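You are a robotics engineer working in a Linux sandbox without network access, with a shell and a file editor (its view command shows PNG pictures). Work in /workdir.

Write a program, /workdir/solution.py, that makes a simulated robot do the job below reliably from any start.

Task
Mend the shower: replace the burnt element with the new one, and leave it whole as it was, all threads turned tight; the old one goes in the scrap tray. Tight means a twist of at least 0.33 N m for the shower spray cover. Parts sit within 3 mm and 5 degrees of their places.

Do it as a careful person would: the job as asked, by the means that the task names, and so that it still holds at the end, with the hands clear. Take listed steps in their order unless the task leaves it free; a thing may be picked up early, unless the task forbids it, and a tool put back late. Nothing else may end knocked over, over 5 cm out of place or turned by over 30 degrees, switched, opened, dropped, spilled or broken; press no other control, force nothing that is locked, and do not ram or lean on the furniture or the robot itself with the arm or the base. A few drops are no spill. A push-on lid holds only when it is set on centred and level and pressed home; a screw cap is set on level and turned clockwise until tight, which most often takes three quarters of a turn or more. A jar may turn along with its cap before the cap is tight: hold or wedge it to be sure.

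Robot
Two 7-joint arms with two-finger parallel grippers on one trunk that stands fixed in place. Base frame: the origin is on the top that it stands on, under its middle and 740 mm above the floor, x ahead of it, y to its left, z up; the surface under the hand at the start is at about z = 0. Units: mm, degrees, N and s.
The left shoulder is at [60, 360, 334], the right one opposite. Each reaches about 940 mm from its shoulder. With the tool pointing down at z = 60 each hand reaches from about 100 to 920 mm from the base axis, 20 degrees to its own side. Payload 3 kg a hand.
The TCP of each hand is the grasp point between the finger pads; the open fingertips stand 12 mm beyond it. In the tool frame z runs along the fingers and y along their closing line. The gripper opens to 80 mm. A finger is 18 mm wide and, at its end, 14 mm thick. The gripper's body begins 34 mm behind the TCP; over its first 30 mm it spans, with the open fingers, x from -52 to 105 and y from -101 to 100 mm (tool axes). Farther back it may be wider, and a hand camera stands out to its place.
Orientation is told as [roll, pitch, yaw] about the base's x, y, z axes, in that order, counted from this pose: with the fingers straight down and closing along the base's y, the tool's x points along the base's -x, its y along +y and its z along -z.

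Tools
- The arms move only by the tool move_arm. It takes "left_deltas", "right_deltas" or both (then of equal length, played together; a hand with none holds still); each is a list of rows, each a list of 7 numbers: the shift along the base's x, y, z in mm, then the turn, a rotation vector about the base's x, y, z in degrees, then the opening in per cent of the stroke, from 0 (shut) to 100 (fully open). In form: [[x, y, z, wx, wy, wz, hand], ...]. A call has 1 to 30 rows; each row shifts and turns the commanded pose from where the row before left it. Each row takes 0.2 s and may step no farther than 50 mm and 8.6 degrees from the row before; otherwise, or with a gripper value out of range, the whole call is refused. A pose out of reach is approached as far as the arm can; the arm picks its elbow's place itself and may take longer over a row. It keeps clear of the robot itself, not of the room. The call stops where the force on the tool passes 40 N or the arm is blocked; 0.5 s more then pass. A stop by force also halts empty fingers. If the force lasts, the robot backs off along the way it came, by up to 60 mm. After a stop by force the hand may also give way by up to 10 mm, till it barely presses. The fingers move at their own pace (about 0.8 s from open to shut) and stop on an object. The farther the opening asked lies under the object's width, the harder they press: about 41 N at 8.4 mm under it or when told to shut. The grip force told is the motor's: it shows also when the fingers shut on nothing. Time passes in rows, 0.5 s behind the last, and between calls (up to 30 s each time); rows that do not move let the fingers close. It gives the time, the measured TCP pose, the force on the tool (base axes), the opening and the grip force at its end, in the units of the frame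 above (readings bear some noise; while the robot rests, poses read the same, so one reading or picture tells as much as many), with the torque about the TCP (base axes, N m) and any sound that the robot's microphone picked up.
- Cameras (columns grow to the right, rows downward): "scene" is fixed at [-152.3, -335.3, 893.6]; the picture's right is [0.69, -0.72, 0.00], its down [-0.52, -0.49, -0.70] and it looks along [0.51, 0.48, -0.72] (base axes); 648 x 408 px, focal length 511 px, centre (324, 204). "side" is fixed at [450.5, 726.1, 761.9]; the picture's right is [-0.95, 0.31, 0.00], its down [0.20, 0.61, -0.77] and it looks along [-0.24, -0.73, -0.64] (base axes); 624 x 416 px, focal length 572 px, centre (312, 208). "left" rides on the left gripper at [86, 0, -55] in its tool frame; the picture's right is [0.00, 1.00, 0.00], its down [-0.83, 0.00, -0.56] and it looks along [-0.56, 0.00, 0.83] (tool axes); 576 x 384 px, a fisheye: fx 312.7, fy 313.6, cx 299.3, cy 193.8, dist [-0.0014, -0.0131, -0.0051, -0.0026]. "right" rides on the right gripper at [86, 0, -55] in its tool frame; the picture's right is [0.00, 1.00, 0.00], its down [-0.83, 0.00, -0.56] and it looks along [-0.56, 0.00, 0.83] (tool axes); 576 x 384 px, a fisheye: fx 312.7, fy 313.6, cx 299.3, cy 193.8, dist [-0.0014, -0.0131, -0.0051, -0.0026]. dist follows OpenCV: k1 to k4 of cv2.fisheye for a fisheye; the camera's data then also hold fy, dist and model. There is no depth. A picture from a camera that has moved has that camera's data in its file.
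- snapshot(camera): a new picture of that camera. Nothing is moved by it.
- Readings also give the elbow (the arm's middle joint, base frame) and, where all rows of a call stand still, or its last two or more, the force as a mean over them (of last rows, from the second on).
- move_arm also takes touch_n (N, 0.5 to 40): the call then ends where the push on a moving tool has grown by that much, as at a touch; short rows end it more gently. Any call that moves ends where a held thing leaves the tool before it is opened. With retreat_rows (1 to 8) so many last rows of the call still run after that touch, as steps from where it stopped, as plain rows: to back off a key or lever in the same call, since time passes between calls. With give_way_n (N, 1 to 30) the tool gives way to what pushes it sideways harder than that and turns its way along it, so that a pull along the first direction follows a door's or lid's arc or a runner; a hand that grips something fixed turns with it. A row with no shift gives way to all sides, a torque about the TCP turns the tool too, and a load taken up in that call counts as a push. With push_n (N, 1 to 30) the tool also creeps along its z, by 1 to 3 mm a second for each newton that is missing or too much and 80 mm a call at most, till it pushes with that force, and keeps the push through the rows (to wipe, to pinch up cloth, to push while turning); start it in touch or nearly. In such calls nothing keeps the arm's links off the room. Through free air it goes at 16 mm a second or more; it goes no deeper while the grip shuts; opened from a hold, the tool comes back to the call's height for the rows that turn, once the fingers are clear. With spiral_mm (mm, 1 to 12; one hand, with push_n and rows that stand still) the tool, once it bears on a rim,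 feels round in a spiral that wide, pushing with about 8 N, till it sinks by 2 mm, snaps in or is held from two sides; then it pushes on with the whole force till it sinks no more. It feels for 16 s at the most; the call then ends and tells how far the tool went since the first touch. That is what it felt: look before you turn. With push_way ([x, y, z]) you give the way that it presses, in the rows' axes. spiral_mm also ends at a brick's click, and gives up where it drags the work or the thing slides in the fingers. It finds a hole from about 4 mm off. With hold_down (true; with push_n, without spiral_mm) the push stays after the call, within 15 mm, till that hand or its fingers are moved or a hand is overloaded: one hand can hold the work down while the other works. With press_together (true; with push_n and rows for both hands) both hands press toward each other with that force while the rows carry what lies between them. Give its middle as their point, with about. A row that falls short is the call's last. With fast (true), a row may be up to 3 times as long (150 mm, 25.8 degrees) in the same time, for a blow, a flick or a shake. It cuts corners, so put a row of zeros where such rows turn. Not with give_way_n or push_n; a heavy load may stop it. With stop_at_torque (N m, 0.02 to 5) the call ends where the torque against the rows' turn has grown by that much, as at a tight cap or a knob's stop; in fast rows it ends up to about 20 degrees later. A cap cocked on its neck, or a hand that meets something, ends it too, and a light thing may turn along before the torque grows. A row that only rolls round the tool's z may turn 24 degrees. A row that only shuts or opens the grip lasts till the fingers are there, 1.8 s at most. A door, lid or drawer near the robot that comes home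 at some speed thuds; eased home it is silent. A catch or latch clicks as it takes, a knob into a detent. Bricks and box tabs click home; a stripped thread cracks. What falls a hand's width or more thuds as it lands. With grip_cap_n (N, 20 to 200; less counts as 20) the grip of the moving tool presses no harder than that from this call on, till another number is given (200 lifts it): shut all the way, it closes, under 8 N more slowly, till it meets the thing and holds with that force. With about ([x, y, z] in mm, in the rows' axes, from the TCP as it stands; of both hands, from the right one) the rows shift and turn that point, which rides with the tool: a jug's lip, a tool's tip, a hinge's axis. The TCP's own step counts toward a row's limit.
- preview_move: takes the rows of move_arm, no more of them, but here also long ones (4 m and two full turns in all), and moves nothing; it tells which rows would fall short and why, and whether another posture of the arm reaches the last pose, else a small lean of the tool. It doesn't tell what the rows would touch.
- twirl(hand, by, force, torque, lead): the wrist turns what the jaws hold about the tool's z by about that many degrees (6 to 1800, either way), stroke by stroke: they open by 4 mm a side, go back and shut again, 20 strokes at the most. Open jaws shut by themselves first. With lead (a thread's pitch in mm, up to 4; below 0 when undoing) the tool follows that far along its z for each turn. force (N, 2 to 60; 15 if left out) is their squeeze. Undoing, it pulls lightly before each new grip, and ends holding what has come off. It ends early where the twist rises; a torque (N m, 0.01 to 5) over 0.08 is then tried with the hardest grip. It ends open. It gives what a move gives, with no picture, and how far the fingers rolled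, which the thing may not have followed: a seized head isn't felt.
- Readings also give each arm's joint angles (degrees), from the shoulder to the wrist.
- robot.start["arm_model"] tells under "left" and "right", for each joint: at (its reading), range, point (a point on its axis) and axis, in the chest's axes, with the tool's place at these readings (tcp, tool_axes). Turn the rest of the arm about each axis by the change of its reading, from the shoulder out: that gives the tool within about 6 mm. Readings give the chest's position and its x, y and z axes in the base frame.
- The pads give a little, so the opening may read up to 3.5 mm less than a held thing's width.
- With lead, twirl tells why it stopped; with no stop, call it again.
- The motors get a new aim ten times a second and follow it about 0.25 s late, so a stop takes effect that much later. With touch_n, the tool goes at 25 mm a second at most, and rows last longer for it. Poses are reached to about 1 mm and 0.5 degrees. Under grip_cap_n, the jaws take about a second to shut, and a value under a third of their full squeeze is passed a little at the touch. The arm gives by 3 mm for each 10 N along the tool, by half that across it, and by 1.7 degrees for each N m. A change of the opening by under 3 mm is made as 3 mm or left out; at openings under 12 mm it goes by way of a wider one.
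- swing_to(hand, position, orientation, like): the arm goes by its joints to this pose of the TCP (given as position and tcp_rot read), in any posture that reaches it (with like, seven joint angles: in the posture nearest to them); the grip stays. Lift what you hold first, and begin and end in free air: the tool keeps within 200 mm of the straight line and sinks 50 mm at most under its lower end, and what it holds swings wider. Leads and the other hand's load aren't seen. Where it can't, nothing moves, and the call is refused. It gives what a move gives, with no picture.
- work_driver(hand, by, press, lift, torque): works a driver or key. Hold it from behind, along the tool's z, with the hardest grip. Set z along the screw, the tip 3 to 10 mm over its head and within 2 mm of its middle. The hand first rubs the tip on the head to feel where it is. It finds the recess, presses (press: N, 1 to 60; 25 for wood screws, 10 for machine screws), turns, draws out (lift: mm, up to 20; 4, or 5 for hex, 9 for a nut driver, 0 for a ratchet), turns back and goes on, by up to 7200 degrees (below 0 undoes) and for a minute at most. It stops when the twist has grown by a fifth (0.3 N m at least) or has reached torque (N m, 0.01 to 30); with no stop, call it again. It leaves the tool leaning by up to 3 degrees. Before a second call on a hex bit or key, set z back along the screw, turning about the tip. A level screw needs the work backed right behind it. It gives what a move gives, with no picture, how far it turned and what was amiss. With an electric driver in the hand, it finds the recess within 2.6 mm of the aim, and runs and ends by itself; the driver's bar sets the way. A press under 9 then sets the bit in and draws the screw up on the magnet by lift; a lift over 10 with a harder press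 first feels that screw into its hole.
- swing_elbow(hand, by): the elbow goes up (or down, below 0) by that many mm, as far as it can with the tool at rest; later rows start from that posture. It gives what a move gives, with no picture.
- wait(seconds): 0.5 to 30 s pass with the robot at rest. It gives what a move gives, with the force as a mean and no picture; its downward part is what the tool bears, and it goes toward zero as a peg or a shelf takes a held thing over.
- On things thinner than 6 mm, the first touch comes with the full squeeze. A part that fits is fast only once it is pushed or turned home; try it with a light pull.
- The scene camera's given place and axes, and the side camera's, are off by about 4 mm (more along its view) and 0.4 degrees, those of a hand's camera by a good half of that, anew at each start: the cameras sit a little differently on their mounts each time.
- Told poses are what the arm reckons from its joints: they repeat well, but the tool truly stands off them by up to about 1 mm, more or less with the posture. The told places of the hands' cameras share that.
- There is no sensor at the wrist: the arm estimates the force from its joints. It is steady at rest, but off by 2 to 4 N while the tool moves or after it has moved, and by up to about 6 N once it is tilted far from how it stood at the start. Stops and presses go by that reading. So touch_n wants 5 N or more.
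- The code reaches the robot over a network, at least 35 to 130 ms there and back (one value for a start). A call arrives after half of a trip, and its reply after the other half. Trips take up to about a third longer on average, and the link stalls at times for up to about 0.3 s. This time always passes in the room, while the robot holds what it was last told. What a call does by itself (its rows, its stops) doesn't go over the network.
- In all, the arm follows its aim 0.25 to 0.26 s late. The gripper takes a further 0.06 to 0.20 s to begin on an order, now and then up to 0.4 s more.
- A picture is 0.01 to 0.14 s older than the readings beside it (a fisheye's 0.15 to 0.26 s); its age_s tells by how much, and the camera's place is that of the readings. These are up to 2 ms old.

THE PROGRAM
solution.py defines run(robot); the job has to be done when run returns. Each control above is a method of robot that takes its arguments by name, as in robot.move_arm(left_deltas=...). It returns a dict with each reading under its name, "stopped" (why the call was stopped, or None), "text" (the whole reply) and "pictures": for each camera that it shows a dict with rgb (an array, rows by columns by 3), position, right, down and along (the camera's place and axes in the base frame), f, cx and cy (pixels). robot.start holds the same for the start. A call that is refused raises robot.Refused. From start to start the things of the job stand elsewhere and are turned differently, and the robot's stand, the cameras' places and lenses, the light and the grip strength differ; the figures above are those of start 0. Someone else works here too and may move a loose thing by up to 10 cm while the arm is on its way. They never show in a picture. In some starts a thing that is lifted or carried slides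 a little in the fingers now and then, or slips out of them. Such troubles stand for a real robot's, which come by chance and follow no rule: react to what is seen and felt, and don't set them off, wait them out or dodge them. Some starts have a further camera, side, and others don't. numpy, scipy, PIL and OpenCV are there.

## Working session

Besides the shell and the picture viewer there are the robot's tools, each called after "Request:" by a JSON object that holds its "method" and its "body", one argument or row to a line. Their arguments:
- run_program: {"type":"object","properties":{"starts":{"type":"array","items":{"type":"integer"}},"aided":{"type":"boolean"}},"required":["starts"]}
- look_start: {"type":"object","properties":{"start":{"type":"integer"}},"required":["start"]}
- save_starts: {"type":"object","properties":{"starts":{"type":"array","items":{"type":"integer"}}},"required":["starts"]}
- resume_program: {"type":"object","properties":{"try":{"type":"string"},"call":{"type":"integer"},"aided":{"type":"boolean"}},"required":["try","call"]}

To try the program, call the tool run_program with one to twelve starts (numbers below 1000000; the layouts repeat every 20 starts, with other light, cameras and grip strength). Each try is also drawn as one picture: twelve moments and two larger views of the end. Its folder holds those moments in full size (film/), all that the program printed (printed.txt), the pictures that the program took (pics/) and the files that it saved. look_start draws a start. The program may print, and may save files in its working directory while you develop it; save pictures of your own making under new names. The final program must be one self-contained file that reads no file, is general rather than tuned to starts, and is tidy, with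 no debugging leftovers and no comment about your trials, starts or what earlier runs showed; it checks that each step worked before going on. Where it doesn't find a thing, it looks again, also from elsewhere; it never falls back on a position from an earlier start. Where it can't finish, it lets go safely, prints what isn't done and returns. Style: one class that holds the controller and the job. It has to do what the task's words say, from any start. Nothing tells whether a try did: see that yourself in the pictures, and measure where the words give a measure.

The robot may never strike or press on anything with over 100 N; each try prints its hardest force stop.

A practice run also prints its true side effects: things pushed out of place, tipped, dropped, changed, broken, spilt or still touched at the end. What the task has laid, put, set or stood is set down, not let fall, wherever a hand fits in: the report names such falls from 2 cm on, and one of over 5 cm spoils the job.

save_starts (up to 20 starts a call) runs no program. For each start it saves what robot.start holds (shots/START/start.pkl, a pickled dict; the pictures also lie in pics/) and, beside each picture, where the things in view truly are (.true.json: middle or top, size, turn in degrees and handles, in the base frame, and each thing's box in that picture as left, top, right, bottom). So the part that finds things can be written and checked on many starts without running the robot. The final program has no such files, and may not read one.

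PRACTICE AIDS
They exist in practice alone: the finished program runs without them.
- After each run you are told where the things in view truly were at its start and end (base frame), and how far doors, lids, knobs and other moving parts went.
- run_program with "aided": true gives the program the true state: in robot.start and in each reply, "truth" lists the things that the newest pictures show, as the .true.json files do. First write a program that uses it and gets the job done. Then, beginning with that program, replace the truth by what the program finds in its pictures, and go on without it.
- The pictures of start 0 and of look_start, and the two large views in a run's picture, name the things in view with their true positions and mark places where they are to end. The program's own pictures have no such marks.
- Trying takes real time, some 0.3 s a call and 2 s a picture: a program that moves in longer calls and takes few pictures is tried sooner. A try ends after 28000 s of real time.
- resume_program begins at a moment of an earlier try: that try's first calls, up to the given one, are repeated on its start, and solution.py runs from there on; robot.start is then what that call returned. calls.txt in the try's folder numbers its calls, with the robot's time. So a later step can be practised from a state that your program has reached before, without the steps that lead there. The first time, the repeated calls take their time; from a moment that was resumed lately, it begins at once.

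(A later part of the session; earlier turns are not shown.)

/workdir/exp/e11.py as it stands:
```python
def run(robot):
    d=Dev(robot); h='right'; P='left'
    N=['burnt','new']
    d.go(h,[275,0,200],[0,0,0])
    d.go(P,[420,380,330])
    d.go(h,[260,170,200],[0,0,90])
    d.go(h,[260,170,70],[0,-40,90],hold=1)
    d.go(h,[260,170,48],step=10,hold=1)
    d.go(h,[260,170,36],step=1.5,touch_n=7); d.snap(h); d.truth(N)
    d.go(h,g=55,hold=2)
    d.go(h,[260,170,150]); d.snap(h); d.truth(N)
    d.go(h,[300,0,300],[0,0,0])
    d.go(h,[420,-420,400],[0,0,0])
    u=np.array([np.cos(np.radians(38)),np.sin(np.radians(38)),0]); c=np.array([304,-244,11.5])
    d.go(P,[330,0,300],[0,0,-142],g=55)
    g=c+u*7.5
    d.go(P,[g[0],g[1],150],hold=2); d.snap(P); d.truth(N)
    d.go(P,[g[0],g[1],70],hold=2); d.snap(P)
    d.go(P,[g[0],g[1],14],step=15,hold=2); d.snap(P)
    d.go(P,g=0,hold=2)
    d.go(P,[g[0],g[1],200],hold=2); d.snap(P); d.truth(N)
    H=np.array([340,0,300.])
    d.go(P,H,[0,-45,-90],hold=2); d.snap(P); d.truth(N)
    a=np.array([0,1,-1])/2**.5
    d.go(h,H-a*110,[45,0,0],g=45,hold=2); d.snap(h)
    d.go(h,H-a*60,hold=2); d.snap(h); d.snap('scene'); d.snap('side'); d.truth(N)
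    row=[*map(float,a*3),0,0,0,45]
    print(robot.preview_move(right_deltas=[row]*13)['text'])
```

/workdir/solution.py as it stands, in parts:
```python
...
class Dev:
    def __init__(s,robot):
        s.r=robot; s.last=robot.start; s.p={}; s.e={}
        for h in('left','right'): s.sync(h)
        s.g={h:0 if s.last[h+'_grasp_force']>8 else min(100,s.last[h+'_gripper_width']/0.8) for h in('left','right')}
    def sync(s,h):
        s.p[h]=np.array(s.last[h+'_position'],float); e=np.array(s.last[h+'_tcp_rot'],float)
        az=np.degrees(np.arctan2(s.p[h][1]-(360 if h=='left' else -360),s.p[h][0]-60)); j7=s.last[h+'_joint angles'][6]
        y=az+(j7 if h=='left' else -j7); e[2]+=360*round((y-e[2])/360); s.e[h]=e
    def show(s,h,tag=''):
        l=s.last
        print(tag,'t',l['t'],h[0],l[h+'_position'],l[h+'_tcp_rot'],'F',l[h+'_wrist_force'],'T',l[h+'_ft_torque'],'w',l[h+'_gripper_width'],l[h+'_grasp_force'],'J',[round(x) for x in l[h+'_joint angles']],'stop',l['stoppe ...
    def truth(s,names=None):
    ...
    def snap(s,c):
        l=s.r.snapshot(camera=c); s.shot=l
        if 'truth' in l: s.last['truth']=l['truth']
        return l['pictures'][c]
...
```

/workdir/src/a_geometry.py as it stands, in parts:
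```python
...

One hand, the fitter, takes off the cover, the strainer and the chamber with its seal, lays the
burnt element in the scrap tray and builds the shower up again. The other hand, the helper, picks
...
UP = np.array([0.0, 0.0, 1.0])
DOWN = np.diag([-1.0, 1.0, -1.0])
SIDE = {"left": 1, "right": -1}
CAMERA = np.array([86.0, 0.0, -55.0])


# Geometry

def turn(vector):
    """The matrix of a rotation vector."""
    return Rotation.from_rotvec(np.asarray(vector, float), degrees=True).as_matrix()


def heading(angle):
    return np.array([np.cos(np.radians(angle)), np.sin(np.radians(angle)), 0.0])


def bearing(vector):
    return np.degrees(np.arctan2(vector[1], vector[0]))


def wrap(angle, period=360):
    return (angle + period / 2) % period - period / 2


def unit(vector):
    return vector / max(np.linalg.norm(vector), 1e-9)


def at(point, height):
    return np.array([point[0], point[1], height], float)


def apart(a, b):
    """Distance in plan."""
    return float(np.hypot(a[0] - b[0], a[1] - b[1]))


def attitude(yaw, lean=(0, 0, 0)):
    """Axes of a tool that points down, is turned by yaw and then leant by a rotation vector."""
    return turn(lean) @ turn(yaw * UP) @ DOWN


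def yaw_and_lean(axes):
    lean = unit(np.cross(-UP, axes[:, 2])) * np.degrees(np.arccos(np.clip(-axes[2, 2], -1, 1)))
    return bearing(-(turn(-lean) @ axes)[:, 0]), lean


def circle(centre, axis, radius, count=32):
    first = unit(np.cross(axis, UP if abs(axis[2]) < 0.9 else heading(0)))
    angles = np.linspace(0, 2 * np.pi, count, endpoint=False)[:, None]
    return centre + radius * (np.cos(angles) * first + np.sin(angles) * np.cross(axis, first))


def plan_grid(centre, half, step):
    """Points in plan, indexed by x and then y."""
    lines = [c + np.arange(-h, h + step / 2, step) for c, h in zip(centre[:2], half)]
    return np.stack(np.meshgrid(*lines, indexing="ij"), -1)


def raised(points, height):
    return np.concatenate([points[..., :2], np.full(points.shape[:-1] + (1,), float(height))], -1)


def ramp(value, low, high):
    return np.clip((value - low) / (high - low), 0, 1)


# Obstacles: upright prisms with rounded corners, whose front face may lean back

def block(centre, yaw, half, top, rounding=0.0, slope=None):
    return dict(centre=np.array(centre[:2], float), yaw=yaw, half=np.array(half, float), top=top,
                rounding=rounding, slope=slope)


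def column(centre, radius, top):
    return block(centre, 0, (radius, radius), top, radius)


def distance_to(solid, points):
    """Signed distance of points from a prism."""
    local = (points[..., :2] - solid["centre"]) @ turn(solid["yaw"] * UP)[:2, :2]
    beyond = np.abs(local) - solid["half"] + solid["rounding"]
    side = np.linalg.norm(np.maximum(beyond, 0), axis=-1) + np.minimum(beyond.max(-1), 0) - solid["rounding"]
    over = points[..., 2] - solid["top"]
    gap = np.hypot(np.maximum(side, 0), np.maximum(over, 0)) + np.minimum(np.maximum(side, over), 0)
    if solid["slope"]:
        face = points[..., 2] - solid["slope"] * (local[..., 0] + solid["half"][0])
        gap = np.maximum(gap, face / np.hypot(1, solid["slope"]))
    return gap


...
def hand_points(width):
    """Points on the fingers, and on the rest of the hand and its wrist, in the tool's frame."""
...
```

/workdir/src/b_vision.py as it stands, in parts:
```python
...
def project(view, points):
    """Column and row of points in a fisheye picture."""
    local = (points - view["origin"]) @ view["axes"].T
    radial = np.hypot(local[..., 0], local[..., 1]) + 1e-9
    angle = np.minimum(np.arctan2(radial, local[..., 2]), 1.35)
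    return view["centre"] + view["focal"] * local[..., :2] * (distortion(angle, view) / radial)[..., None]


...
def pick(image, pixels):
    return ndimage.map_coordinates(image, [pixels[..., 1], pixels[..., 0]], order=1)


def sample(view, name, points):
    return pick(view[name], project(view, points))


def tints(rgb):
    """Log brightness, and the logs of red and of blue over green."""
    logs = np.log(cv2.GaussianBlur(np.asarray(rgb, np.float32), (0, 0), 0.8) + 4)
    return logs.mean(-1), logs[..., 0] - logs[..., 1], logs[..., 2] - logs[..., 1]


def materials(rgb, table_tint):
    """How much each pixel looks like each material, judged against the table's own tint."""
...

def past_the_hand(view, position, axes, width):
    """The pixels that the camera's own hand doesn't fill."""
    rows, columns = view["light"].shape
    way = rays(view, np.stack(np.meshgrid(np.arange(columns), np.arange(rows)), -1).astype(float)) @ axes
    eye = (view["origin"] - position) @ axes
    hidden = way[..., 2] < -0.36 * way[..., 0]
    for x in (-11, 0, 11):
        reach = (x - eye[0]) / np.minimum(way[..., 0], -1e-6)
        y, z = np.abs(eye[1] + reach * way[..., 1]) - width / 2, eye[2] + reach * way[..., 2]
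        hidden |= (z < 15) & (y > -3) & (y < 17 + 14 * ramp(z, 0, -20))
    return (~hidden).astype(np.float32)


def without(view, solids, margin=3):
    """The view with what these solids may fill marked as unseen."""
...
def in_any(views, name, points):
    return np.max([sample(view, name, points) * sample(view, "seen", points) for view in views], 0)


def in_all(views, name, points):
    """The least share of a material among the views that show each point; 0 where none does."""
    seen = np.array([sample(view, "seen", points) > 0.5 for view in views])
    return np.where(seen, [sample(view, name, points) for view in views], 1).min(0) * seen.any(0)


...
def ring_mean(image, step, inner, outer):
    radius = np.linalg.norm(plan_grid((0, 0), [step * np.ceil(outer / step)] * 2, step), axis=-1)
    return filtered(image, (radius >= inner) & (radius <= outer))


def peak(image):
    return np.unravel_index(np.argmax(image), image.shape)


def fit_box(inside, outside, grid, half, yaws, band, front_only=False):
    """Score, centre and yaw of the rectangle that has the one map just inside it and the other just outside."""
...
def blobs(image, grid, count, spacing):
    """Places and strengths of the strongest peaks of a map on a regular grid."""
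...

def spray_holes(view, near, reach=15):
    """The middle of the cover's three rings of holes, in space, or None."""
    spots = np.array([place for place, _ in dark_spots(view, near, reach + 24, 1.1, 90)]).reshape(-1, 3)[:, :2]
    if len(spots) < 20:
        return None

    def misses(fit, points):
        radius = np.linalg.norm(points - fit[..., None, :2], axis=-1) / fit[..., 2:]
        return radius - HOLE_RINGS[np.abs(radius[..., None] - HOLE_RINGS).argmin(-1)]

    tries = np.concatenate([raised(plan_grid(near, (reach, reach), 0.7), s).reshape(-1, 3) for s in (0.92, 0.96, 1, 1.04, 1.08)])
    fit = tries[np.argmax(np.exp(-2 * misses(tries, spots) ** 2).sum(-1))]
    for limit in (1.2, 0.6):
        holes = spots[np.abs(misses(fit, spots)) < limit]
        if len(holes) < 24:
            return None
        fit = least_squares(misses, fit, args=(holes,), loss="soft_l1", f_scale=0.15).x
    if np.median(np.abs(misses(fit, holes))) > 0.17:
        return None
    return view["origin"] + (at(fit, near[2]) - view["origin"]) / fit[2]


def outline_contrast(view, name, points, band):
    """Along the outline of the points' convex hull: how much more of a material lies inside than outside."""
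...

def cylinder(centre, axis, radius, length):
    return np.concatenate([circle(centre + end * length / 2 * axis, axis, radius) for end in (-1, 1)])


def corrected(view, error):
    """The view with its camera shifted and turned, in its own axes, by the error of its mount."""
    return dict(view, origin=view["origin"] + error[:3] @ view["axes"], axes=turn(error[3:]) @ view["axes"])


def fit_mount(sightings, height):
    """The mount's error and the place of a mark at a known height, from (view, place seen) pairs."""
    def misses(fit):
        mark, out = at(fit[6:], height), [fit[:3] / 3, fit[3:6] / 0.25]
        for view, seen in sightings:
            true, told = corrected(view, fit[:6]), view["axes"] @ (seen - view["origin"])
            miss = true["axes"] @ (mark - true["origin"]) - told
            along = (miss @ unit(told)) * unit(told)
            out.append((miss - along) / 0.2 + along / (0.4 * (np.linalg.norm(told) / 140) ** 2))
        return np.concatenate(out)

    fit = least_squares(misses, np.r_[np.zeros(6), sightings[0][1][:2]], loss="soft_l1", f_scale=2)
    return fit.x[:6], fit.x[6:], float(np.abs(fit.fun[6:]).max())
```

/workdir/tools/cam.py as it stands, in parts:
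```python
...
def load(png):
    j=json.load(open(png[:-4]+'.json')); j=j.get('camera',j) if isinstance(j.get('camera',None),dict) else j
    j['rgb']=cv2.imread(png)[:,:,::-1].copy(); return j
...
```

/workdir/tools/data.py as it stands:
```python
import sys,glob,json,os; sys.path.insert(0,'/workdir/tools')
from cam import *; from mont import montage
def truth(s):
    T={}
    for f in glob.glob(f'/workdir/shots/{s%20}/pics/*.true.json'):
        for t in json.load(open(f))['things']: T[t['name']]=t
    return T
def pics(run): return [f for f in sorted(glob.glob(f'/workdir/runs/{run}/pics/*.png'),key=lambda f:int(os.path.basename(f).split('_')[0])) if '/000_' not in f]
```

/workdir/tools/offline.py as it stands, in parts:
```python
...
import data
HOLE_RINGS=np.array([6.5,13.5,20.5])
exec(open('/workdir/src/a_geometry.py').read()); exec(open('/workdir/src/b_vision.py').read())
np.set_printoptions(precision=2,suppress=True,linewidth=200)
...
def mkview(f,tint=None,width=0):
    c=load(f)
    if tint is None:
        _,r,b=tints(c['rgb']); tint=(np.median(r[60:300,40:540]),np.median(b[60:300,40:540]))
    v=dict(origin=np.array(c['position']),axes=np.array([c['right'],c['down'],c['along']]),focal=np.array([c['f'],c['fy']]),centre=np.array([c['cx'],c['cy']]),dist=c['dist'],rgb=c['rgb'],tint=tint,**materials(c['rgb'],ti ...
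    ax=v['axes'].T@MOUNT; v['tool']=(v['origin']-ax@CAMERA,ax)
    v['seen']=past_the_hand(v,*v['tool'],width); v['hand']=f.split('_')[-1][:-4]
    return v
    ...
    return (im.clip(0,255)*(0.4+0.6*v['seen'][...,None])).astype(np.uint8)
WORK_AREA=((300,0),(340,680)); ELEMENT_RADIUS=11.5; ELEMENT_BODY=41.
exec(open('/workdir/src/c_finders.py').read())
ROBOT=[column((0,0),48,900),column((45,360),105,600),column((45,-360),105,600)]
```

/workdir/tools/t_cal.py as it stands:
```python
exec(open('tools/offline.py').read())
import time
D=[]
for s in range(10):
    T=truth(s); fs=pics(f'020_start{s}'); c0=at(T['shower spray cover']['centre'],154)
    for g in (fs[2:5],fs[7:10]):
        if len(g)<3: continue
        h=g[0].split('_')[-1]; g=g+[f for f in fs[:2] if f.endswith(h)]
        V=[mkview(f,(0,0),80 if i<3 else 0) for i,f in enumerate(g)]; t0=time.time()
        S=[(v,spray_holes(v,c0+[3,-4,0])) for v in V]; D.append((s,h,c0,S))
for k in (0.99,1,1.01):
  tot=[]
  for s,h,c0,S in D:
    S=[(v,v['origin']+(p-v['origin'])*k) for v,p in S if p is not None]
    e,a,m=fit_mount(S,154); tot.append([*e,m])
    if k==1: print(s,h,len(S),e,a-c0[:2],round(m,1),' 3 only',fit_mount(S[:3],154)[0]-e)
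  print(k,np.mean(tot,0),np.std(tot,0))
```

```bash
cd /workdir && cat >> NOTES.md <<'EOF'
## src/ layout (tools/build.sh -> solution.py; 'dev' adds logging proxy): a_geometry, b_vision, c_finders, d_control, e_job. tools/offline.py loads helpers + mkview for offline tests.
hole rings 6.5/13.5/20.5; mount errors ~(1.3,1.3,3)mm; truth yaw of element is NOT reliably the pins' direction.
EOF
python3 - <<'EOF'
s=open('src/a_geometry.py').read()
s=s.replace('''CAMERA = np.array([86.0, 0.0, -55.0])
''','''CAMERA = np.array([86.0, 0.0, -55.0])
CAMERA_SLANT = 34
ROLL_MIDDLE, ROLL_SPAN = -45, 164
WORK_AREA = (300, 0), (340, 680)

# The parts: heights in the whole shower, how far under its top each is gripped, and their outlines
# as (height, radius) rings with the material that shows them.
PARTS = {
    "cover": dict(top=154, height=67, depth=8, width=57, look="pale", rings=((0, 50.5), (22, 50), (38, 42), (67, 28))),
    "strainer": dict(top=143, height=11, depth=-2.5, width=49, look="pale", rings=((0, 25), (11, 25))),
    "chamber": dict(top=140, height=55, depth=8, width=43.5, look="blue", rings=((31, 22), (55, 22))),
    "element": dict(top=133, height=47, depth=8, width=22),
}
RIM_TOP, SOCKET_TOP, TRAY_FLOOR = 97, 92, 4
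HOLE_RINGS = np.array([6.5, 13.5, 20.5])
ELEMENT_RADIUS, ELEMENT_BODY, PIN_LENGTH, PIN_SPACING = 11.5, 41, 6, 12
TIGHT = 0.55
''')
s=s.replace('''def block(centre, yaw, half, top, rounding=0.0, slope=None):
    return dict(centre=np.array(centre[:2], float), yaw=yaw, half=np.array(half, float), top=top,
                rounding=rounding, slope=slope)
''','''def block(centre, yaw, half, top, rounding=0.0, slope=None, wall=np.inf):
    return dict(centre=np.array(centre[:2], float), yaw=yaw, half=np.array(half, float), top=top,
                rounding=rounding, slope=slope, wall=wall)
''')
s=s.replace('''    over = points[..., 2] - solid["top"]
''','''    side = np.maximum(side, -side - solid["wall"])
    over = points[..., 2] - solid["top"]
''')
s=s.replace("# Obstacles: upright prisms with rounded corners, whose front face may lean back","# Obstacles: upright prisms with rounded corners, which may be hollow or have a front that leans back")
s+='''

def cylinder(centre, axis, radius, length):
    return np.concatenate([circle(centre + end * length / 2 * axis, axis, radius) for end in (-1, 1)])
'''
open('src/a_geometry.py','w').write(s)

s=open('src/b_vision.py').read()
s=s.replace('''

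def cylinder(centre, axis, radius, length):
    return np.concatenate([circle(centre + end * length / 2 * axis, axis, radius) for end in (-1, 1)])
''','')
s+='''

def find_pair(view, values, centre, axes, reach):
    """Two spots of high value a pin spacing apart, on the plane of axes' x and y through centre.

    Gives their middle and the direction of their line in that plane, and how far the weaker stands out.
    """
    step, half = 0.4, reach + PIN_SPACING
    plane = plan_grid((0, 0), (half, half), step)
    image = pick(values, project(view, centre + plane @ axes[:, :2].T))
    image = ndimage.gaussian_filter(image, 1 / step) - ndimage.gaussian_filter(image, 3 / step)

    def strengths(fit):
        arm = PIN_SPACING / 2 * np.stack([np.cos(np.radians(fit[..., 2])), np.sin(np.radians(fit[..., 2]))], -1)
        return pick(image, (np.array([fit[..., :2] + arm, fit[..., :2] - arm])[..., ::-1].reshape(2, -1, 2) + half) / step)

    tries = np.concatenate([raised(plan_grid((0, 0), (reach, reach), 0.6), a).reshape(-1, 3) for a in range(0, 180, 6)])
    fit = tries[strengths(tries).min(0).argmax()]
    fit = minimize(lambda f: -strengths(f).sum(), fit, method="Nelder-Mead",
                   options=dict(initial_simplex=np.vstack([fit, fit + np.diag([0.5, 0.5, 4])]))).x
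    return fit[:2], fit[2], float(strengths(fit).min())
'''
open('src/b_vision.py','w').write(s)
EOF
cat > src/c_finders.py <<'EOF'


# Finding the things of the job

def find_shower(views):
    """The shower's axis in plan: a pale dome with the cradle's wood all round its foot."""
    grid = plan_grid(*WORK_AREA, 4)
    dome = ring_mean(in_all(views, "pale", raised(grid, 148)), 4, 0, 26)
    foot = ring_mean(in_any(views, "wood", raised(grid, 14)), 4, 54, 62)
    score = dome * foot
    return grid[peak(score)] if score.max() > 0.25 else None


def find_cradle(views, axis):
    """The cradle's plate and cheeks, and the shower's pipe."""
    grid = plan_grid(axis, (130, 130), 2)
    table = in_any(views, "table", raised(grid, 6))
    _, _, yaw = fit_box(1 - table, table, grid, (64, 86), np.arange(-90, 90, 1.5), 8)
    pipe = np.array([axis + out * heading(yaw)[:2] for out in (75, 85, 95)])
    if in_all(views, "pale", raised(pipe, 55)).mean() < in_all(views, "pale", raised(2 * axis - pipe, 55)).mean():
        yaw += 180
    return dict(plate=block(axis, yaw, (64, 86), 15), cheeks=block(axis, yaw, (42, 72), 67),
                pipe=block(axis + 70 * heading(yaw)[:2], yaw, (36, 11), 68))


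def find_board(views, name, half, height, known=()):
    """Centre and yaw of a rectangle of one material that stands on the table, or None."""
    grid = raised(plan_grid(*WORK_AREA, 4), height)
    stuff = in_all(views, name, grid)
    for solid in known:
        stuff[distance_to(solid, raised(grid, 1)) < 12] = 0
    size = np.hypot(*half)
    score = ring_mean(stuff, 4, 0, min(half)) * ramp(ring_mean(in_any(views, "table", grid), 4, size, size + 30), 0, 0.3)
    if score.max() < 0.5:
        return None
    grid = plan_grid(grid[peak(score)], (size + 44, size + 44), 2)
    stuff = in_all(views, name, raised(grid, height))
    score, centre, yaw = fit_box(stuff, 1 - stuff, grid, half, np.arange(-90, 90, 3), 7)
    return (centre, yaw) if score > 0.4 else None


def find_leaflet(views):
    """The leaflet's stand, from the straight edge that it makes with the table."""
    grid = plan_grid((400, 0), (450, 750), 6)
    table = in_any(views, "table", raised(grid, 0))
    paper = np.minimum(1 - table, in_any(views, "pale", raised(grid, 0)))
    score, centre, yaw = fit_box(paper, table, grid, (97, 210), np.arange(-60, 60, 2), 18, front_only=True)
    return block(centre, yaw, (100, 230), 270, slope=2.0) if score > 0.2 else None


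def loose_things(views, name, radius, height, count=3):
    """Places where a thing of about this radius and material may lie, the likeliest first."""
    grid = raised(plan_grid(*WORK_AREA, 3), height)
    stuff = in_all(views, name, grid)
    ground = np.max([in_any(views, kind, grid) for kind in ("table", "wood", "red")], 0)
    around = ring_mean(ground, 3, 1.3 * radius + 12, 1.3 * radius + 30)
    score = ring_mean(stuff, 3, 0, radius) * around ** 2
    return [place for place, strength in blobs(score, grid, count, 2 * radius) if strength > 0.1]


def find_standing(view, part, near):
    """Where in plan a round part stands on the table close to near, or None."""
    rings = np.concatenate([circle(height * UP, UP, radius) for height, radius in part["rings"]])
    tries = plan_grid(near, (12, 12), 6).reshape(-1, 2)
    start = max(tries, key=lambda place: outline_contrast(view, part["look"], rings + at(place, 0), 6)[0])
    fit, contrast = fit_outline([view], part["look"], lambda place: rings + at(place, 0), start, (3, 3))
    return fit if contrast > 0.45 else None


def slanted(yaw, slant):
    return heading(yaw) * np.cos(np.radians(slant)) + UP * np.sin(np.radians(slant))


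def find_lying(views, name, near, reach=30):
    """Middle of the body of an element that lies or leans close to near, and the way its pins point; or None."""
    grid = plan_grid(near, (reach + 32, reach + 32), 1.5)
    stuff = in_all(views[:1], name, raised(grid, ELEMENT_RADIUS))
    score, centre, yaw = fit_box(stuff, 1 - stuff, grid, (ELEMENT_BODY / 2, ELEMENT_RADIUS), np.arange(0, 180, 7.5), 6)
    if score < 0.25:
        return None

    def shape(fit):
        return cylinder(fit[:3], slanted(*fit[3:]), ELEMENT_RADIUS, ELEMENT_BODY)

    def unlikely(fit):
        return 0.002 * abs(fit[4]) + 0.01 * abs(shape(fit)[:, 2].min())

    fits = [fit_outline(views, name, shape, [*centre, ELEMENT_RADIUS + abs(slant) / 3, yaw, slant], (3, 3, 2, 8, 8), unlikely)
            for slant in (0, -20, 20)]
    fit, contrast = max(fits, key=lambda found: found[1] - unlikely(found[0]))
    if contrast < 0.3:
        return None
    centre, axis = fit[:3], slanted(*fit[3:])

    def pins_toward(way):
        """Brass beyond this end, and the long smooth head at the other."""
        pins, beyond = (np.concatenate([circle(centre + out * way, way, 6, 24) for out in outs]) for outs in ((23, 25), (31, 33)))
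        head = np.concatenate([circle(centre - out * way, way, ELEMENT_RADIUS, 24) for out in (11.5, 13.5)])
        head = head[head[:, 2] > head[:, 2].mean() + 3]
        return sum(np.sort(sample(view, "brass", pins))[-6:].mean() - sample(view, "brass", beyond).mean()
                   + sample(view, "light", head).mean() for view in views)

    return centre, axis if pins_toward(axis) > pins_toward(-axis) else -axis
EOF
cat > src/d_control.py <<'EOF'


class ShowerRepair:
    """The controller of both arms, what is known of the table, and the job."""

    def __init__(self, robot):
        self.robot = robot
        self.reading = robot.start
        chest = np.array(robot.start["chest position"], float)
        self.shoulder = {hand: chest + robot.start["arm_model"][hand]["point"][1] for hand in SIDE}
        self.aim = {hand: self.pose(hand) for hand in SIDE}
        self.opening = dict.fromkeys(SIDE, 80)
        self.load = dict.fromkeys(SIDE)
        self.tint = {}
        self.mount = {hand: np.zeros(6) for hand in SIDE}
        self.solids = {hand: column(self.shoulder[hand] - [15, 0, 0], 100, 400) for hand in SIDE}
        self.solids["trunk"] = column(chest, 50, 900)
        self.overview = []
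        self.fitter = self.helper = self.axis = None
        self.places, self.yaws = {}, {}

    # Readings

    def pose(self, hand):
        rotation = Rotation.from_euler("xyz", self.reading[f"{hand}_tcp_rot"], degrees=True)
        return np.array(self.reading[f"{hand}_position"], float), rotation.as_matrix() @ DOWN

    def force(self, hand):
        return np.array(self.reading.get(f"{hand}_mean force", self.reading[f"{hand}_wrist_force"]), float)

    def width(self, hand):
        return self.reading[f"{hand}_gripper_width"]

    def heard(self, sound):
        return sound in str(self.reading.get("heard", ""))

    def look(self, hand):
        self.move(hand, rest=1)
        self.reading = self.robot.snapshot(camera=hand)
        picture = self.reading["pictures"][hand]
        if hand not in self.tint:
            self.tint[hand] = [np.median(tint[60:300, 40:-40]) for tint in tints(picture["rgb"])[1:]]
        view = dict(origin=np.array(picture["position"], float), dist=picture["dist"], hand=hand,
                    axes=np.array([picture[way] for way in ("right", "down", "along")], float),
                    focal=np.array([picture["f"], picture["fy"]]), centre=np.array([picture["cx"], picture["cy"]]) - 0.5,
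                    **materials(picture["rgb"], self.tint[hand]))
        view = corrected(view, self.mount[hand])
        view["seen"] = past_the_hand(view, *self.pose(hand), self.width(hand))
        return view

    def unhidden(self, view, but=None):
        """The view less what the tall or pale things of the scene may fill."""
        return without(view, [solid for name, solid in self.solids.items() if name not in (but, "plate", "rest", "tray", "element")])

    # What an arm can reach, and what it would touch

    def wrist(self, hand, position, axes):
        """The wrist's distance and bearing from the shoulder, and the last joint's angle with the elbow up."""
        flange = position - 207 * axes[:, 2] - self.shoulder[hand]
        outward = heading(bearing(flange))
        reach = np.linalg.norm(flange - 88 * unit(outward - (outward @ axes[:, 2]) * axes[:, 2]))
        roll = SIDE[hand] * (yaw_and_lean(axes)[0] - bearing(flange))
        return reach, bearing(flange), ROLL_MIDDLE + wrap(roll - ROLL_MIDDLE)

    def easy_yaw(self, hand, position):
        """The yaw that leaves the last joint in the middle of its range."""
        return bearing(at(position, 0) - self.shoulder[hand]) + SIDE[hand] * ROLL_MIDDLE

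    def strain(self, hand, position, axes):
        """Under 1 where the arm takes a pose with its elbow up; the less, the easier."""
        reach, _, roll = self.wrist(hand, position, axes)
        return max((300 - reach) / 65, (reach - 600) / 90, (abs(roll - ROLL_MIDDLE) - 90) / (ROLL_SPAN - 105), 0)

    def gaps(self, points, poses, but=()):
        """For each pose, the least distance of these tool points from the things of the scene."""
        positions, axes = (np.array(part) for part in zip(*poses))
        placed = positions[:, None] + points @ axes.transpose(0, 2, 1)
        return np.min([distance_to(solid, placed).min(1) for name, solid in self.solids.items() if name not in but], 0)

    def clearance(self, hand, poses, width=None, but=()):
        """For each pose, the room round the hand and its load, and the room under its body."""
        fingers, body = hand_points(self.width(hand) if width is None else width)
        points = np.concatenate([fingers, body] + ([] if self.load[hand] is None else [self.load[hand]]))
        floor = [position[2] + (body @ axes[2]).min() for position, axes in poses]
        return np.minimum(self.gaps(points, poses, but), floor)

    def waypoints(self, hand, start, goal, step=45):
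        """Poses from start to goal on an arc round the shoulder, turning the way that the last joint allows."""
        (yaw, lean), (goal_yaw, goal_lean) = yaw_and_lean(start[1]), yaw_and_lean(goal[1])
        spin = wrap(goal_yaw - yaw)
        if abs(spin) > 5:
            (_, way, roll), (_, goal_way, goal_roll) = self.wrist(hand, *start), self.wrist(hand, *goal)
            roll += 360 * round((self.reading[f"{hand}_joint angles"][6] - roll) / 360)
            spin += 360 * round((SIDE[hand] * (goal_roll - roll) + wrap(goal_way - way) - spin) / 360)
        first, last = (np.array([apart(p, self.shoulder[hand]), bearing(p - self.shoulder[hand]), p[2]]) for p in (start[0], goal[0]))
        length = np.linalg.norm((last - first) * [1, np.radians(max(first[0], last[0])), 1])
        count = max(1, int(np.ceil(max(length / step, (abs(spin) + np.linalg.norm(goal_lean - lean)) / 8))))
        poses = []
        for share in np.linspace(0, 1, count + 1):
            radius, angle, height = first + share * (last - first)
            poses.append((at(self.shoulder[hand] + radius * heading(angle), height),
                          attitude(yaw + share * spin, lean + share * (goal_lean - lean))))
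        return poses

    def rows(self, hand, poses):
        return [[*(p1 - p0).tolist(), *Rotation.from_matrix(r1 @ r0.T).as_rotvec(degrees=True).tolist(), self.opening[hand] / 0.8]
                for (p0, r0), (p1, r1) in zip(poses, poses[1:])]

    def route(self, hand, goal):
        """Straight up, across no higher than is needed, and straight down."""
        start = self.pose(hand)
        for height in max(start[0][2], goal[0][2]) + np.arange(0, 330, 15):
            across = (at(start[0], height), start[1]), (at(goal[0], height), goal[1])
            if self.clearance(hand, self.waypoints(hand, *across, 25), but=(*SIDE, "trunk")).min() > 14:
                break
        return [start, *across, goal]

    def in_reach(self, hand, goal, *further):
        stops = self.route(hand, goal) + list(further)
        across = self.waypoints(hand, *stops[1:3])
        across = [across[i] for i in np.linspace(0, len(across) - 1, min(len(across), 20)).round().astype(int)]
        rows = self.rows(hand, [stops[0], *across, *stops[3:]])
        try:
            return "every row is in reach" in self.robot.preview_move(**{f"{hand}_deltas": rows})["text"]
        except self.robot.Refused:
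            return False

    # Moving

    def move(self, hand, position=None, axes=None, opening=None, step=45, rest=0, **options):
        """Take the aim to a pose; tells whether the move ran to its end."""
        start = self.aim[hand]
        self.aim[hand] = (start[0] if position is None else position, start[1] if axes is None else axes)
        self.opening[hand] = self.opening[hand] if opening is None else opening
        rows = self.rows(hand, self.waypoints(hand, start, self.aim[hand], step) + [self.aim[hand]] * rest)
        for first in range(0, len(rows), 30):
            self.reading = self.robot.move_arm(**{f"{hand}_deltas": rows[first:first + 30]}, **options)
            if self.reading["stopped"] or "out of reach" in self.reading["text"]:
                self.aim[hand] = self.pose(hand)
                return False
        return True

    def shift(self, hand, by, **options):
        return self.move(hand, self.aim[hand][0] + by, **options)

    def settle(self, hand):
        """In free air, take out what the arm stands off its aim."""
        goal = self.aim[hand]
        for _ in range(3):
            if np.linalg.norm(self.pose(hand)[0] - goal[0]) < 0.35:
                break
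            self.aim[hand] = self.pose(hand)
            self.move(hand, *goal, rest=1)
        self.aim[hand] = goal

    def travel(self, hand, goal):
        start, *stops = self.route(hand, goal)
        self.aim[hand] = start
        for stop in stops:
            far = np.linalg.norm(stop[0] - self.aim[hand][0]) > 0.5 or not np.allclose(stop[1], self.aim[hand][1], atol=0.005)
            if far and not self.move(hand, *stop):
                self.check_load(hand)
                raise RuntimeError(f"the {hand} hand was stopped on its way")
        self.check_load(hand)

    def go_to_first(self, hand, goals):
        """Travel to the first of these poses that is in reach; gives its index."""
        for index, goal in enumerate(goals[:25]):
            if self.in_reach(hand, goal):
                self.travel(hand, goal)
                return index
        raise RuntimeError(f"the {hand} hand can't get where it is needed")

    def stand_by(self, hand):
        """Wait high up on the hand's own side."""
        place = self.shoulder[hand] + [340, SIDE[hand] * 200, 60]
        self.travel(hand, (place, attitude(SIDE[hand] * -10)))

    def look_at(self, hand, target, distance, slant=0, yaw=None, but=()):
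        """A view of target from about that far, that many degrees off the vertical."""
        yaw = yaw_and_lean(self.pose(hand)[1])[0] if yaw is None else yaw
        poses, costs = [], []
        for farther, turned, below in itertools.product((1, 1.15, 1.35, 1.6, 2), range(-180, 180, 20), (20, 8, -4)):
            eye = target + farther * distance * slanted(yaw + turned + 180, 90 - slant)
            pitch = CAMERA_SLANT - slant - below
            axes = attitude(yaw + turned, pitch * heading(yaw + turned + 90))
            strain = self.strain(hand, eye - axes @ CAMERA, axes)
            if strain < 1:
                poses.append((eye - axes @ CAMERA, axes))
                costs.append(2 * farther + abs(turned) / 90 + abs(pitch) / 40 + strain)
        clear = self.clearance(hand, poses, but=but) > 18 if poses else []
        self.go_to_first(hand, [poses[i] for i in np.argsort(costs) if clear[i]])
        return self.look(hand)

    # Gripping and pressing

    def grip(self, hand, width, strength=200):
        """Shut the jaws; tells whether they hold something of this width."""
        self.move(hand, opening=0, rest=2, grip_cap_n=strength)
        return abs(self.width(hand) - width) < 3.5

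    def let_go(self, hand, opening):
        self.load[hand] = None
        self.move(hand, opening=opening, rest=1)

    def check_load(self, hand):
        if self.load[hand] is not None and self.width(hand) < 12:
            self.load[hand] = None
            raise RuntimeError(f"the {hand} hand lost its load")

    def approach(self, hand, position):
        """Go on slowly, ready to stop at a touch; tells whether the way was free."""
        return any(self.move(hand, position, step=4, touch_n=9) for _ in range(2))

    def press(self, hand, lowest, limit):
        """Go down in small steps, yielding sideways, to a push of limit or a snap; gives the push and whether it snapped."""
        self.move(hand, rest=2)
        idle, push = self.force(hand), np.zeros(3)
        while push[2] < limit and self.pose(hand)[0][2] > lowest and self.aim[hand][0][2] > lowest - 15:
            sideways = 0.15 * push[:2] * (push[2] > 3)
            ended = self.shift(hand, at(sideways, -1.5), rest=2)
            push = self.force(hand) - idle
            if self.heard("snap"):
                return push[2], True
            if not ended:
                self.check_load(hand)
                return limit, False
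        return push[2], False

    def relax(self, hand):
        """Take the push off by aiming at where the hand is."""
        self.move(hand, self.pose(hand)[0], rest=1)

    def touch_down(self, hand, height):
        """Lower the tool to a light touch that is expected at this height; gives the height, or None if there was none."""
        place = self.aim[hand][0]
        if place[2] > height + 4:
            self.approach(hand, at(place, height + 4))
        self.check_load(hand)
        push, _ = self.press(hand, height - 10, 5)
        touched = self.pose(hand)[0][2]
        self.relax(hand)
        return touched if push >= 5 else None
EOF
cat > src/e_job.py <<'EOF'

    # Getting to know the table

    def survey(self):
        """Look down with both hands till the shower is found; note what stands round it."""
        for x, y, z in ((220, 175, 440), (330, 260, 500), (200, 300, 480)):
            for hand in sorted(SIDE, key=lambda h: SIDE[h] * self.pose(h)[0][1]):
                axes = attitude(0, (0, 28, 0))
                self.opening[hand] = 0
                self.travel(hand, (np.array([x, SIDE[hand] * y, z]) - axes @ CAMERA, axes))
            self.overview += [self.look(hand) for hand in SIDE]
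            self.axis = find_shower(self.overview)
            if self.axis is not None:
                break
        else:
            raise RuntimeError("the shower was not found")
        self.fitter = max(SIDE, key=lambda hand: apart(self.axis, self.shoulder[hand]) - 100 * SIDE[hand] * 0.6)
        self.helper, = set(SIDE) - {self.fitter}
        self.note_shower(PARTS["cover"]["top"])
        self.note_surroundings()

    def note_shower(self, top):
        covered = top > PARTS["strainer"]["top"]
        self.solids.update(body=column(self.axis, 51, top - 17 if covered else RIM_TOP), stack=column(self.axis, 30, top))

    def note_surroundings(self):
        leaflet = find_leaflet(self.overview)
        if leaflet:
            self.solids["leaflet"] = leaflet
        self.solids.update(find_cradle(self.overview, self.axis))
        views = [self.unhidden(view) for view in self.overview]
        self.note_tray(views)
        rest = find_board(views, "wood", (25, 50), 14, [self.solids["plate"]])
        if rest:
            self.solids["rest"] = block(*rest, (25, 50), 20)

    def note_tray(self, views):
        tray = find_board(views, "red", (50, 60), 28)
        if tray:
            self.solids["tray"] = block(*tray, (50, 60), 30, rounding=10, wall=4)
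        return tray is not None

    def calibrate(self, hand):
        """See the cover's holes from several sides: gives the camera's true mount and the shower's axis."""
        top = at(self.axis, PARTS["cover"]["top"])
        middle = self.easy_yaw(hand, top)
        views = [view for view in self.overview if view["hand"] == hand]
        sightings = [(view, spray_holes(view, top)) for view in views]
        close = 0
        for turned in (-110, 0, 110, 55, -55):
            view = self.look_at(hand, top, 135, slant=30, yaw=middle + SIDE[hand] * turned)
            sightings.append((view, spray_holes(view, top)))
            close += sightings[-1][1] is not None
            if close >= 3:
                error, axis, worst = fit_mount([pair for pair in sightings if pair[1] is not None], top[2])
                if worst < 6:
                    break
        else:
            raise RuntimeError("the cover's holes could not be measured")
        self.mount[hand], self.axis = error, axis
        self.overview = [corrected(view, error) if view["hand"] == hand else view for view in self.overview]
        self.note_shower(top[2])

    def prepare(self):
        self.survey()
        self.stand_by(self.fitter)
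        self.calibrate(self.helper)
        self.note_surroundings()
        self.locate_element(self.helper, loose_things([self.unhidden(view) for view in self.overview], "pale", 13, 14))
        self.stand_by(self.helper)
        self.calibrate(self.fitter)
        self.note_surroundings()

    def searching(self, hand, near, name, radius, height, but):
        """Places where a lost thing may be, from ever wider views."""
        centre = at(self.axis, 0)
        stations = [(at(near, 0), 300)] if near is not None else []
        stations += [(centre + offset, 400) for offset in ([-40, -170, 0], [-40, 170, 0], [130, -300, 0], [130, 300, 0])]
        for target, distance in stations:
            try:
                view = self.look_at(hand, target, distance)
            except RuntimeError:
                continue
            yield from loose_things([self.unhidden(view, but)], name, radius, height)

    def locate_element(self, hand, guesses=()):
        """The middle of the new element's body and the way its pins point."""
        near = self.places.get("element")
        guesses = list(guesses) if near is None else [near]
        self.solids.pop("element", None)
        for guess in itertools.chain(guesses, self.searching(hand, near, "pale", 13, 14, None)):
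            try:
                views = [self.unhidden(self.look_at(hand, at(guess, ELEMENT_RADIUS), 200))]
                found = find_lying(views, "pale", guess, reach=100)
                if found:
                    views.append(self.unhidden(self.look_at(hand, found[0], 170, slant=25)))
                    found = find_lying(views, "pale", found[0])
            except RuntimeError:
                continue
            if found:
                self.places["element"] = found[0]
                self.solids["element"] = column(found[0], 27, 2 * found[0][2])
                return found
        raise RuntimeError("the new element was not found")

    def locate_part(self, name):
        """Where a part stands on the table."""
        hand, part, near = self.fitter, PARTS[name], self.places[name]
        height, radius = part["rings"][-1][0] * 0.7, part["rings"][-2][1]
        for guess in itertools.chain([near], self.searching(hand, near, part["look"], radius, height, name)):
            try:
                view = self.look_at(hand, at(guess, part["height"]), 150, slant=20, yaw=self.yaws[name])
            except RuntimeError:
                continue
            place = find_standing(self.unhidden(view, name), part, guess)
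            if place is not None:
                self.note_part(name, place)
                return place
        raise RuntimeError(f"the {name} was not found")

    def note_part(self, name, place):
        self.places[name] = place
        self.solids[name] = column(place, max(28, PARTS[name]["rings"][0][1]), PARTS[name]["height"])

    def free_places(self, hand):
        """Bare places on the table within the hand's easy reach, with the room round each."""
        grid = plan_grid(*WORK_AREA, 10)
        bare = ring_mean(in_any(self.overview, "table", raised(grid, 0)), 10, 0, 80)[::2, ::2] > 0.93
        places = raised(grid[::2, ::2][bare], 1)
        radius = np.linalg.norm(places[:, :2] - self.shoulder[hand][:2], axis=1)
        places = places[(radius > 340) & (radius < 640) & (places[:, 0] > 150)]
        return places, np.min([distance_to(solid, places) for solid in self.solids.values()], 0)

    # The round parts

    def grip_height(self, name, on_table=False):
        return PARTS[name]["height" if on_table else "top"] - PARTS[name]["depth"]

    def take_up(self, name):
        """Note that the fitter holds this part from above."""
        part = PARTS[name]
        radius = max(28, part["rings"][0][1]) if "rings" in part else ELEMENT_RADIUS
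        self.load[self.fitter] = circle((part["height"] - part["depth"]) * UP, UP, radius, 12)
        self.solids.pop(name, None)

    def over_shower(self, height, yaw=None, offset=(0, 0, 0)):
        """Bring the fitter's tool, or a point beside it, exactly onto the shower's axis."""
        hand = self.fitter
        middle = self.easy_yaw(hand, self.axis)
        axes = attitude(middle if yaw is None else middle + np.clip(wrap(yaw - middle), -145, 145))
        self.travel(hand, (at(self.axis - (axes @ offset)[:2], height), axes))
        self.settle(hand)

    def grip_on_shower(self, name, yaw=None, higher=0):
        hand, height = self.fitter, self.grip_height(name) + higher
        self.opening[hand] = min(80, PARTS[name]["width"] + 26)
        self.over_shower(height + 30, yaw)
        if not self.approach(hand, at(self.axis, height)):
            raise RuntimeError(f"something is in the way of the {name}")
        self.settle(hand)
        if not self.grip(hand, PARTS[name]["width"]):
            self.let_go(hand, 80)
            raise RuntimeError(f"the {name} was not gripped")

    def twirl(self, **options):
        hand = self.fitter
        self.reading = self.robot.twirl(hand=hand, **options)
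        self.aim[hand] = self.pose(hand)
        self.opening[hand] = 0 if self.reading[f"{hand}_grasp_force"] > 5 else self.width(hand)

    def unscrew_cover(self):
        hand = self.fitter
        self.grip_on_shower("cover")
        for _ in range(3):
            self.twirl(by=-1500, force=40, lead=-2)
            if self.opening[hand] == 0:
                break
        else:
            raise RuntimeError("the cover does not come off")
        self.grip(hand, PARTS["cover"]["width"])

    def lift_off(self, name, below):
        """Draw the gripped part straight up, clear of what stays in the shower."""
        hand = self.fitter
        self.take_up(name)
        self.note_shower(below)
        self.shift(hand, 12 * UP, step=3)
        self.move(hand, at(self.aim[hand][0], below + self.grip_height(name, on_table=True) + 16), step=12)
        self.check_load(hand)

    def park(self, name):
        """Stand the held part on a free place of the table."""
        hand, height = self.fitter, self.grip_height(name, on_table=True)
        places, room = self.free_places(hand)
        others = [apart_from for apart_from in (self.places.get("element"),) if apart_from is not None]
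        costs = [apart(place, self.axis) + 4 * max(0, 135 - gap) + 4 * sum(max(0, 210 - apart(place, other)) for other in others)
                 for place, gap in zip(places, room)]
        goals = [(at(places[i], height + 25), attitude(self.easy_yaw(hand, places[i]))) for i in np.argsort(costs)[:40]]
        clear = self.clearance(hand, [(place - 25 * UP, axes) for place, axes in goals], 80) > 15
        taken_at = yaw_and_lean(self.aim[hand][1])[0]
        self.go_to_first(hand, [goal for goal, good in zip(goals, clear) if good])
        if self.touch_down(hand, height) is None:
            raise RuntimeError(f"the {name} did not meet the table")
        self.let_go(hand, 80)
        self.note_part(name, self.pose(hand)[0][:2])
        self.yaws[name] = yaw_and_lean(self.aim[hand][1])[0]
        self.yaws[name, "shower"] = taken_at
        self.shift(hand, 40 * UP)

    def take_off(self, name, below):
        if name == "cover":
            self.unscrew_cover()
        else:
            self.grip_on_shower(name)
        self.lift_off(name, below)
        self.park(name)

    def pick_part(self, name):
        """Take a part from the table, centred by a first grip at right angles; gives how far the hand is turned."""
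        hand, part, height = self.fitter, PARTS[name], self.grip_height(name, on_table=True)
        self.move(hand, opening=80)
        for _ in range(6):
            place = at(self.locate_part(name), height)
            options = []
            for turned, across in itertools.product(range(-180, 180, 15), (90, -90, 55, -55, 0)):
                yaw = self.yaws[name] + turned
                if max(self.strain(hand, place, attitude(yaw + a)) for a in (0, across)) < 1.5:
                    room = self.clearance(hand, [(place, attitude(yaw + a)) for a in (0, across)], 80, but=[name]).min()
                    options.append((abs(turned) / 30 + (90 - abs(across)) / 8 + 2 * max(0, 10 - room), yaw, across))
            if not options:
                raise RuntimeError(f"the {name} is out of reach")
            _, yaw, across = min(options)
            self.travel(hand, (place + 30 * UP, attitude(yaw + across)))
            self.settle(hand)
            if self.approach(hand, place):
                seen = find_standing(self.look(hand), part, place)
                if seen is not None and apart(seen, place) < 6 and self.grip(hand, part["width"]):
                    self.let_go(hand, 80)
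                    self.shift(hand, 25 * UP)
                    self.travel(hand, (place + 25 * UP, attitude(yaw)))
                    self.settle(hand)
                    if self.approach(hand, place):
                        self.settle(hand)
                        if self.grip(hand, part["width"]):
                            self.take_up(name)
                            return yaw - self.yaws[name]
            self.let_go(hand, 80)
            self.shift(hand, 40 * UP)
        raise RuntimeError(f"the {name} could not be picked up")

    def feel_top(self, name):
        """How far the part in the shower stands over its right height, felt with the shut fingertips."""
        hand, height = self.fitter, PARTS[name]["top"] + 12
        self.move(hand, at(self.aim[hand][0], height + 22))
        self.move(hand, at(self.axis, height + 22), opening=0, rest=3)
        touched = self.touch_down(hand, height)
        self.shift(hand, 20 * UP)
        return -np.inf if touched is None else touched - height

    def lower_in(self, name, push):
        """Lower the held part to its seat and press it home; tells whether it seems to be there."""
        hand, height = self.fitter, self.grip_height(name)
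        self.approach(hand, at(self.aim[hand][0], height + 12))
        self.check_load(hand)
        _, snapped = self.press(hand, height - 8, 6)
        low = self.pose(hand)[0][2] < height + 3.5
        if low and push and not snapped:
            _, snapped = self.press(hand, height - 8, push)
        self.relax(hand)
        return snapped or low

    def put_back(self, name, below, push=0):
        hand = self.fitter
        yaw = self.yaws[name, "shower"] + self.pick_part(name)
        self.over_shower(below + self.grip_height(name, on_table=True) + 8, yaw)
        for attempt in range(4):
            self.lower_in(name, push)
            self.let_go(hand, 80)
            self.note_shower(PARTS[name]["top"])
            excess = self.feel_top(name)
            if abs(excess) < 2:
                return
            if excess < 0:
                break
            self.grip_on_shower(name, yaw + 90 * ((attempt + 1) % 2), higher=excess)
        raise RuntimeError(f"the {name} does not go into its place")

    def screw_on_cover(self):
        hand, part = self.fitter, PARTS["cover"]
        self.pick_part("cover")
        self.over_shower(PARTS["strainer"]["top"] + self.grip_height("cover", on_table=True) + 8)
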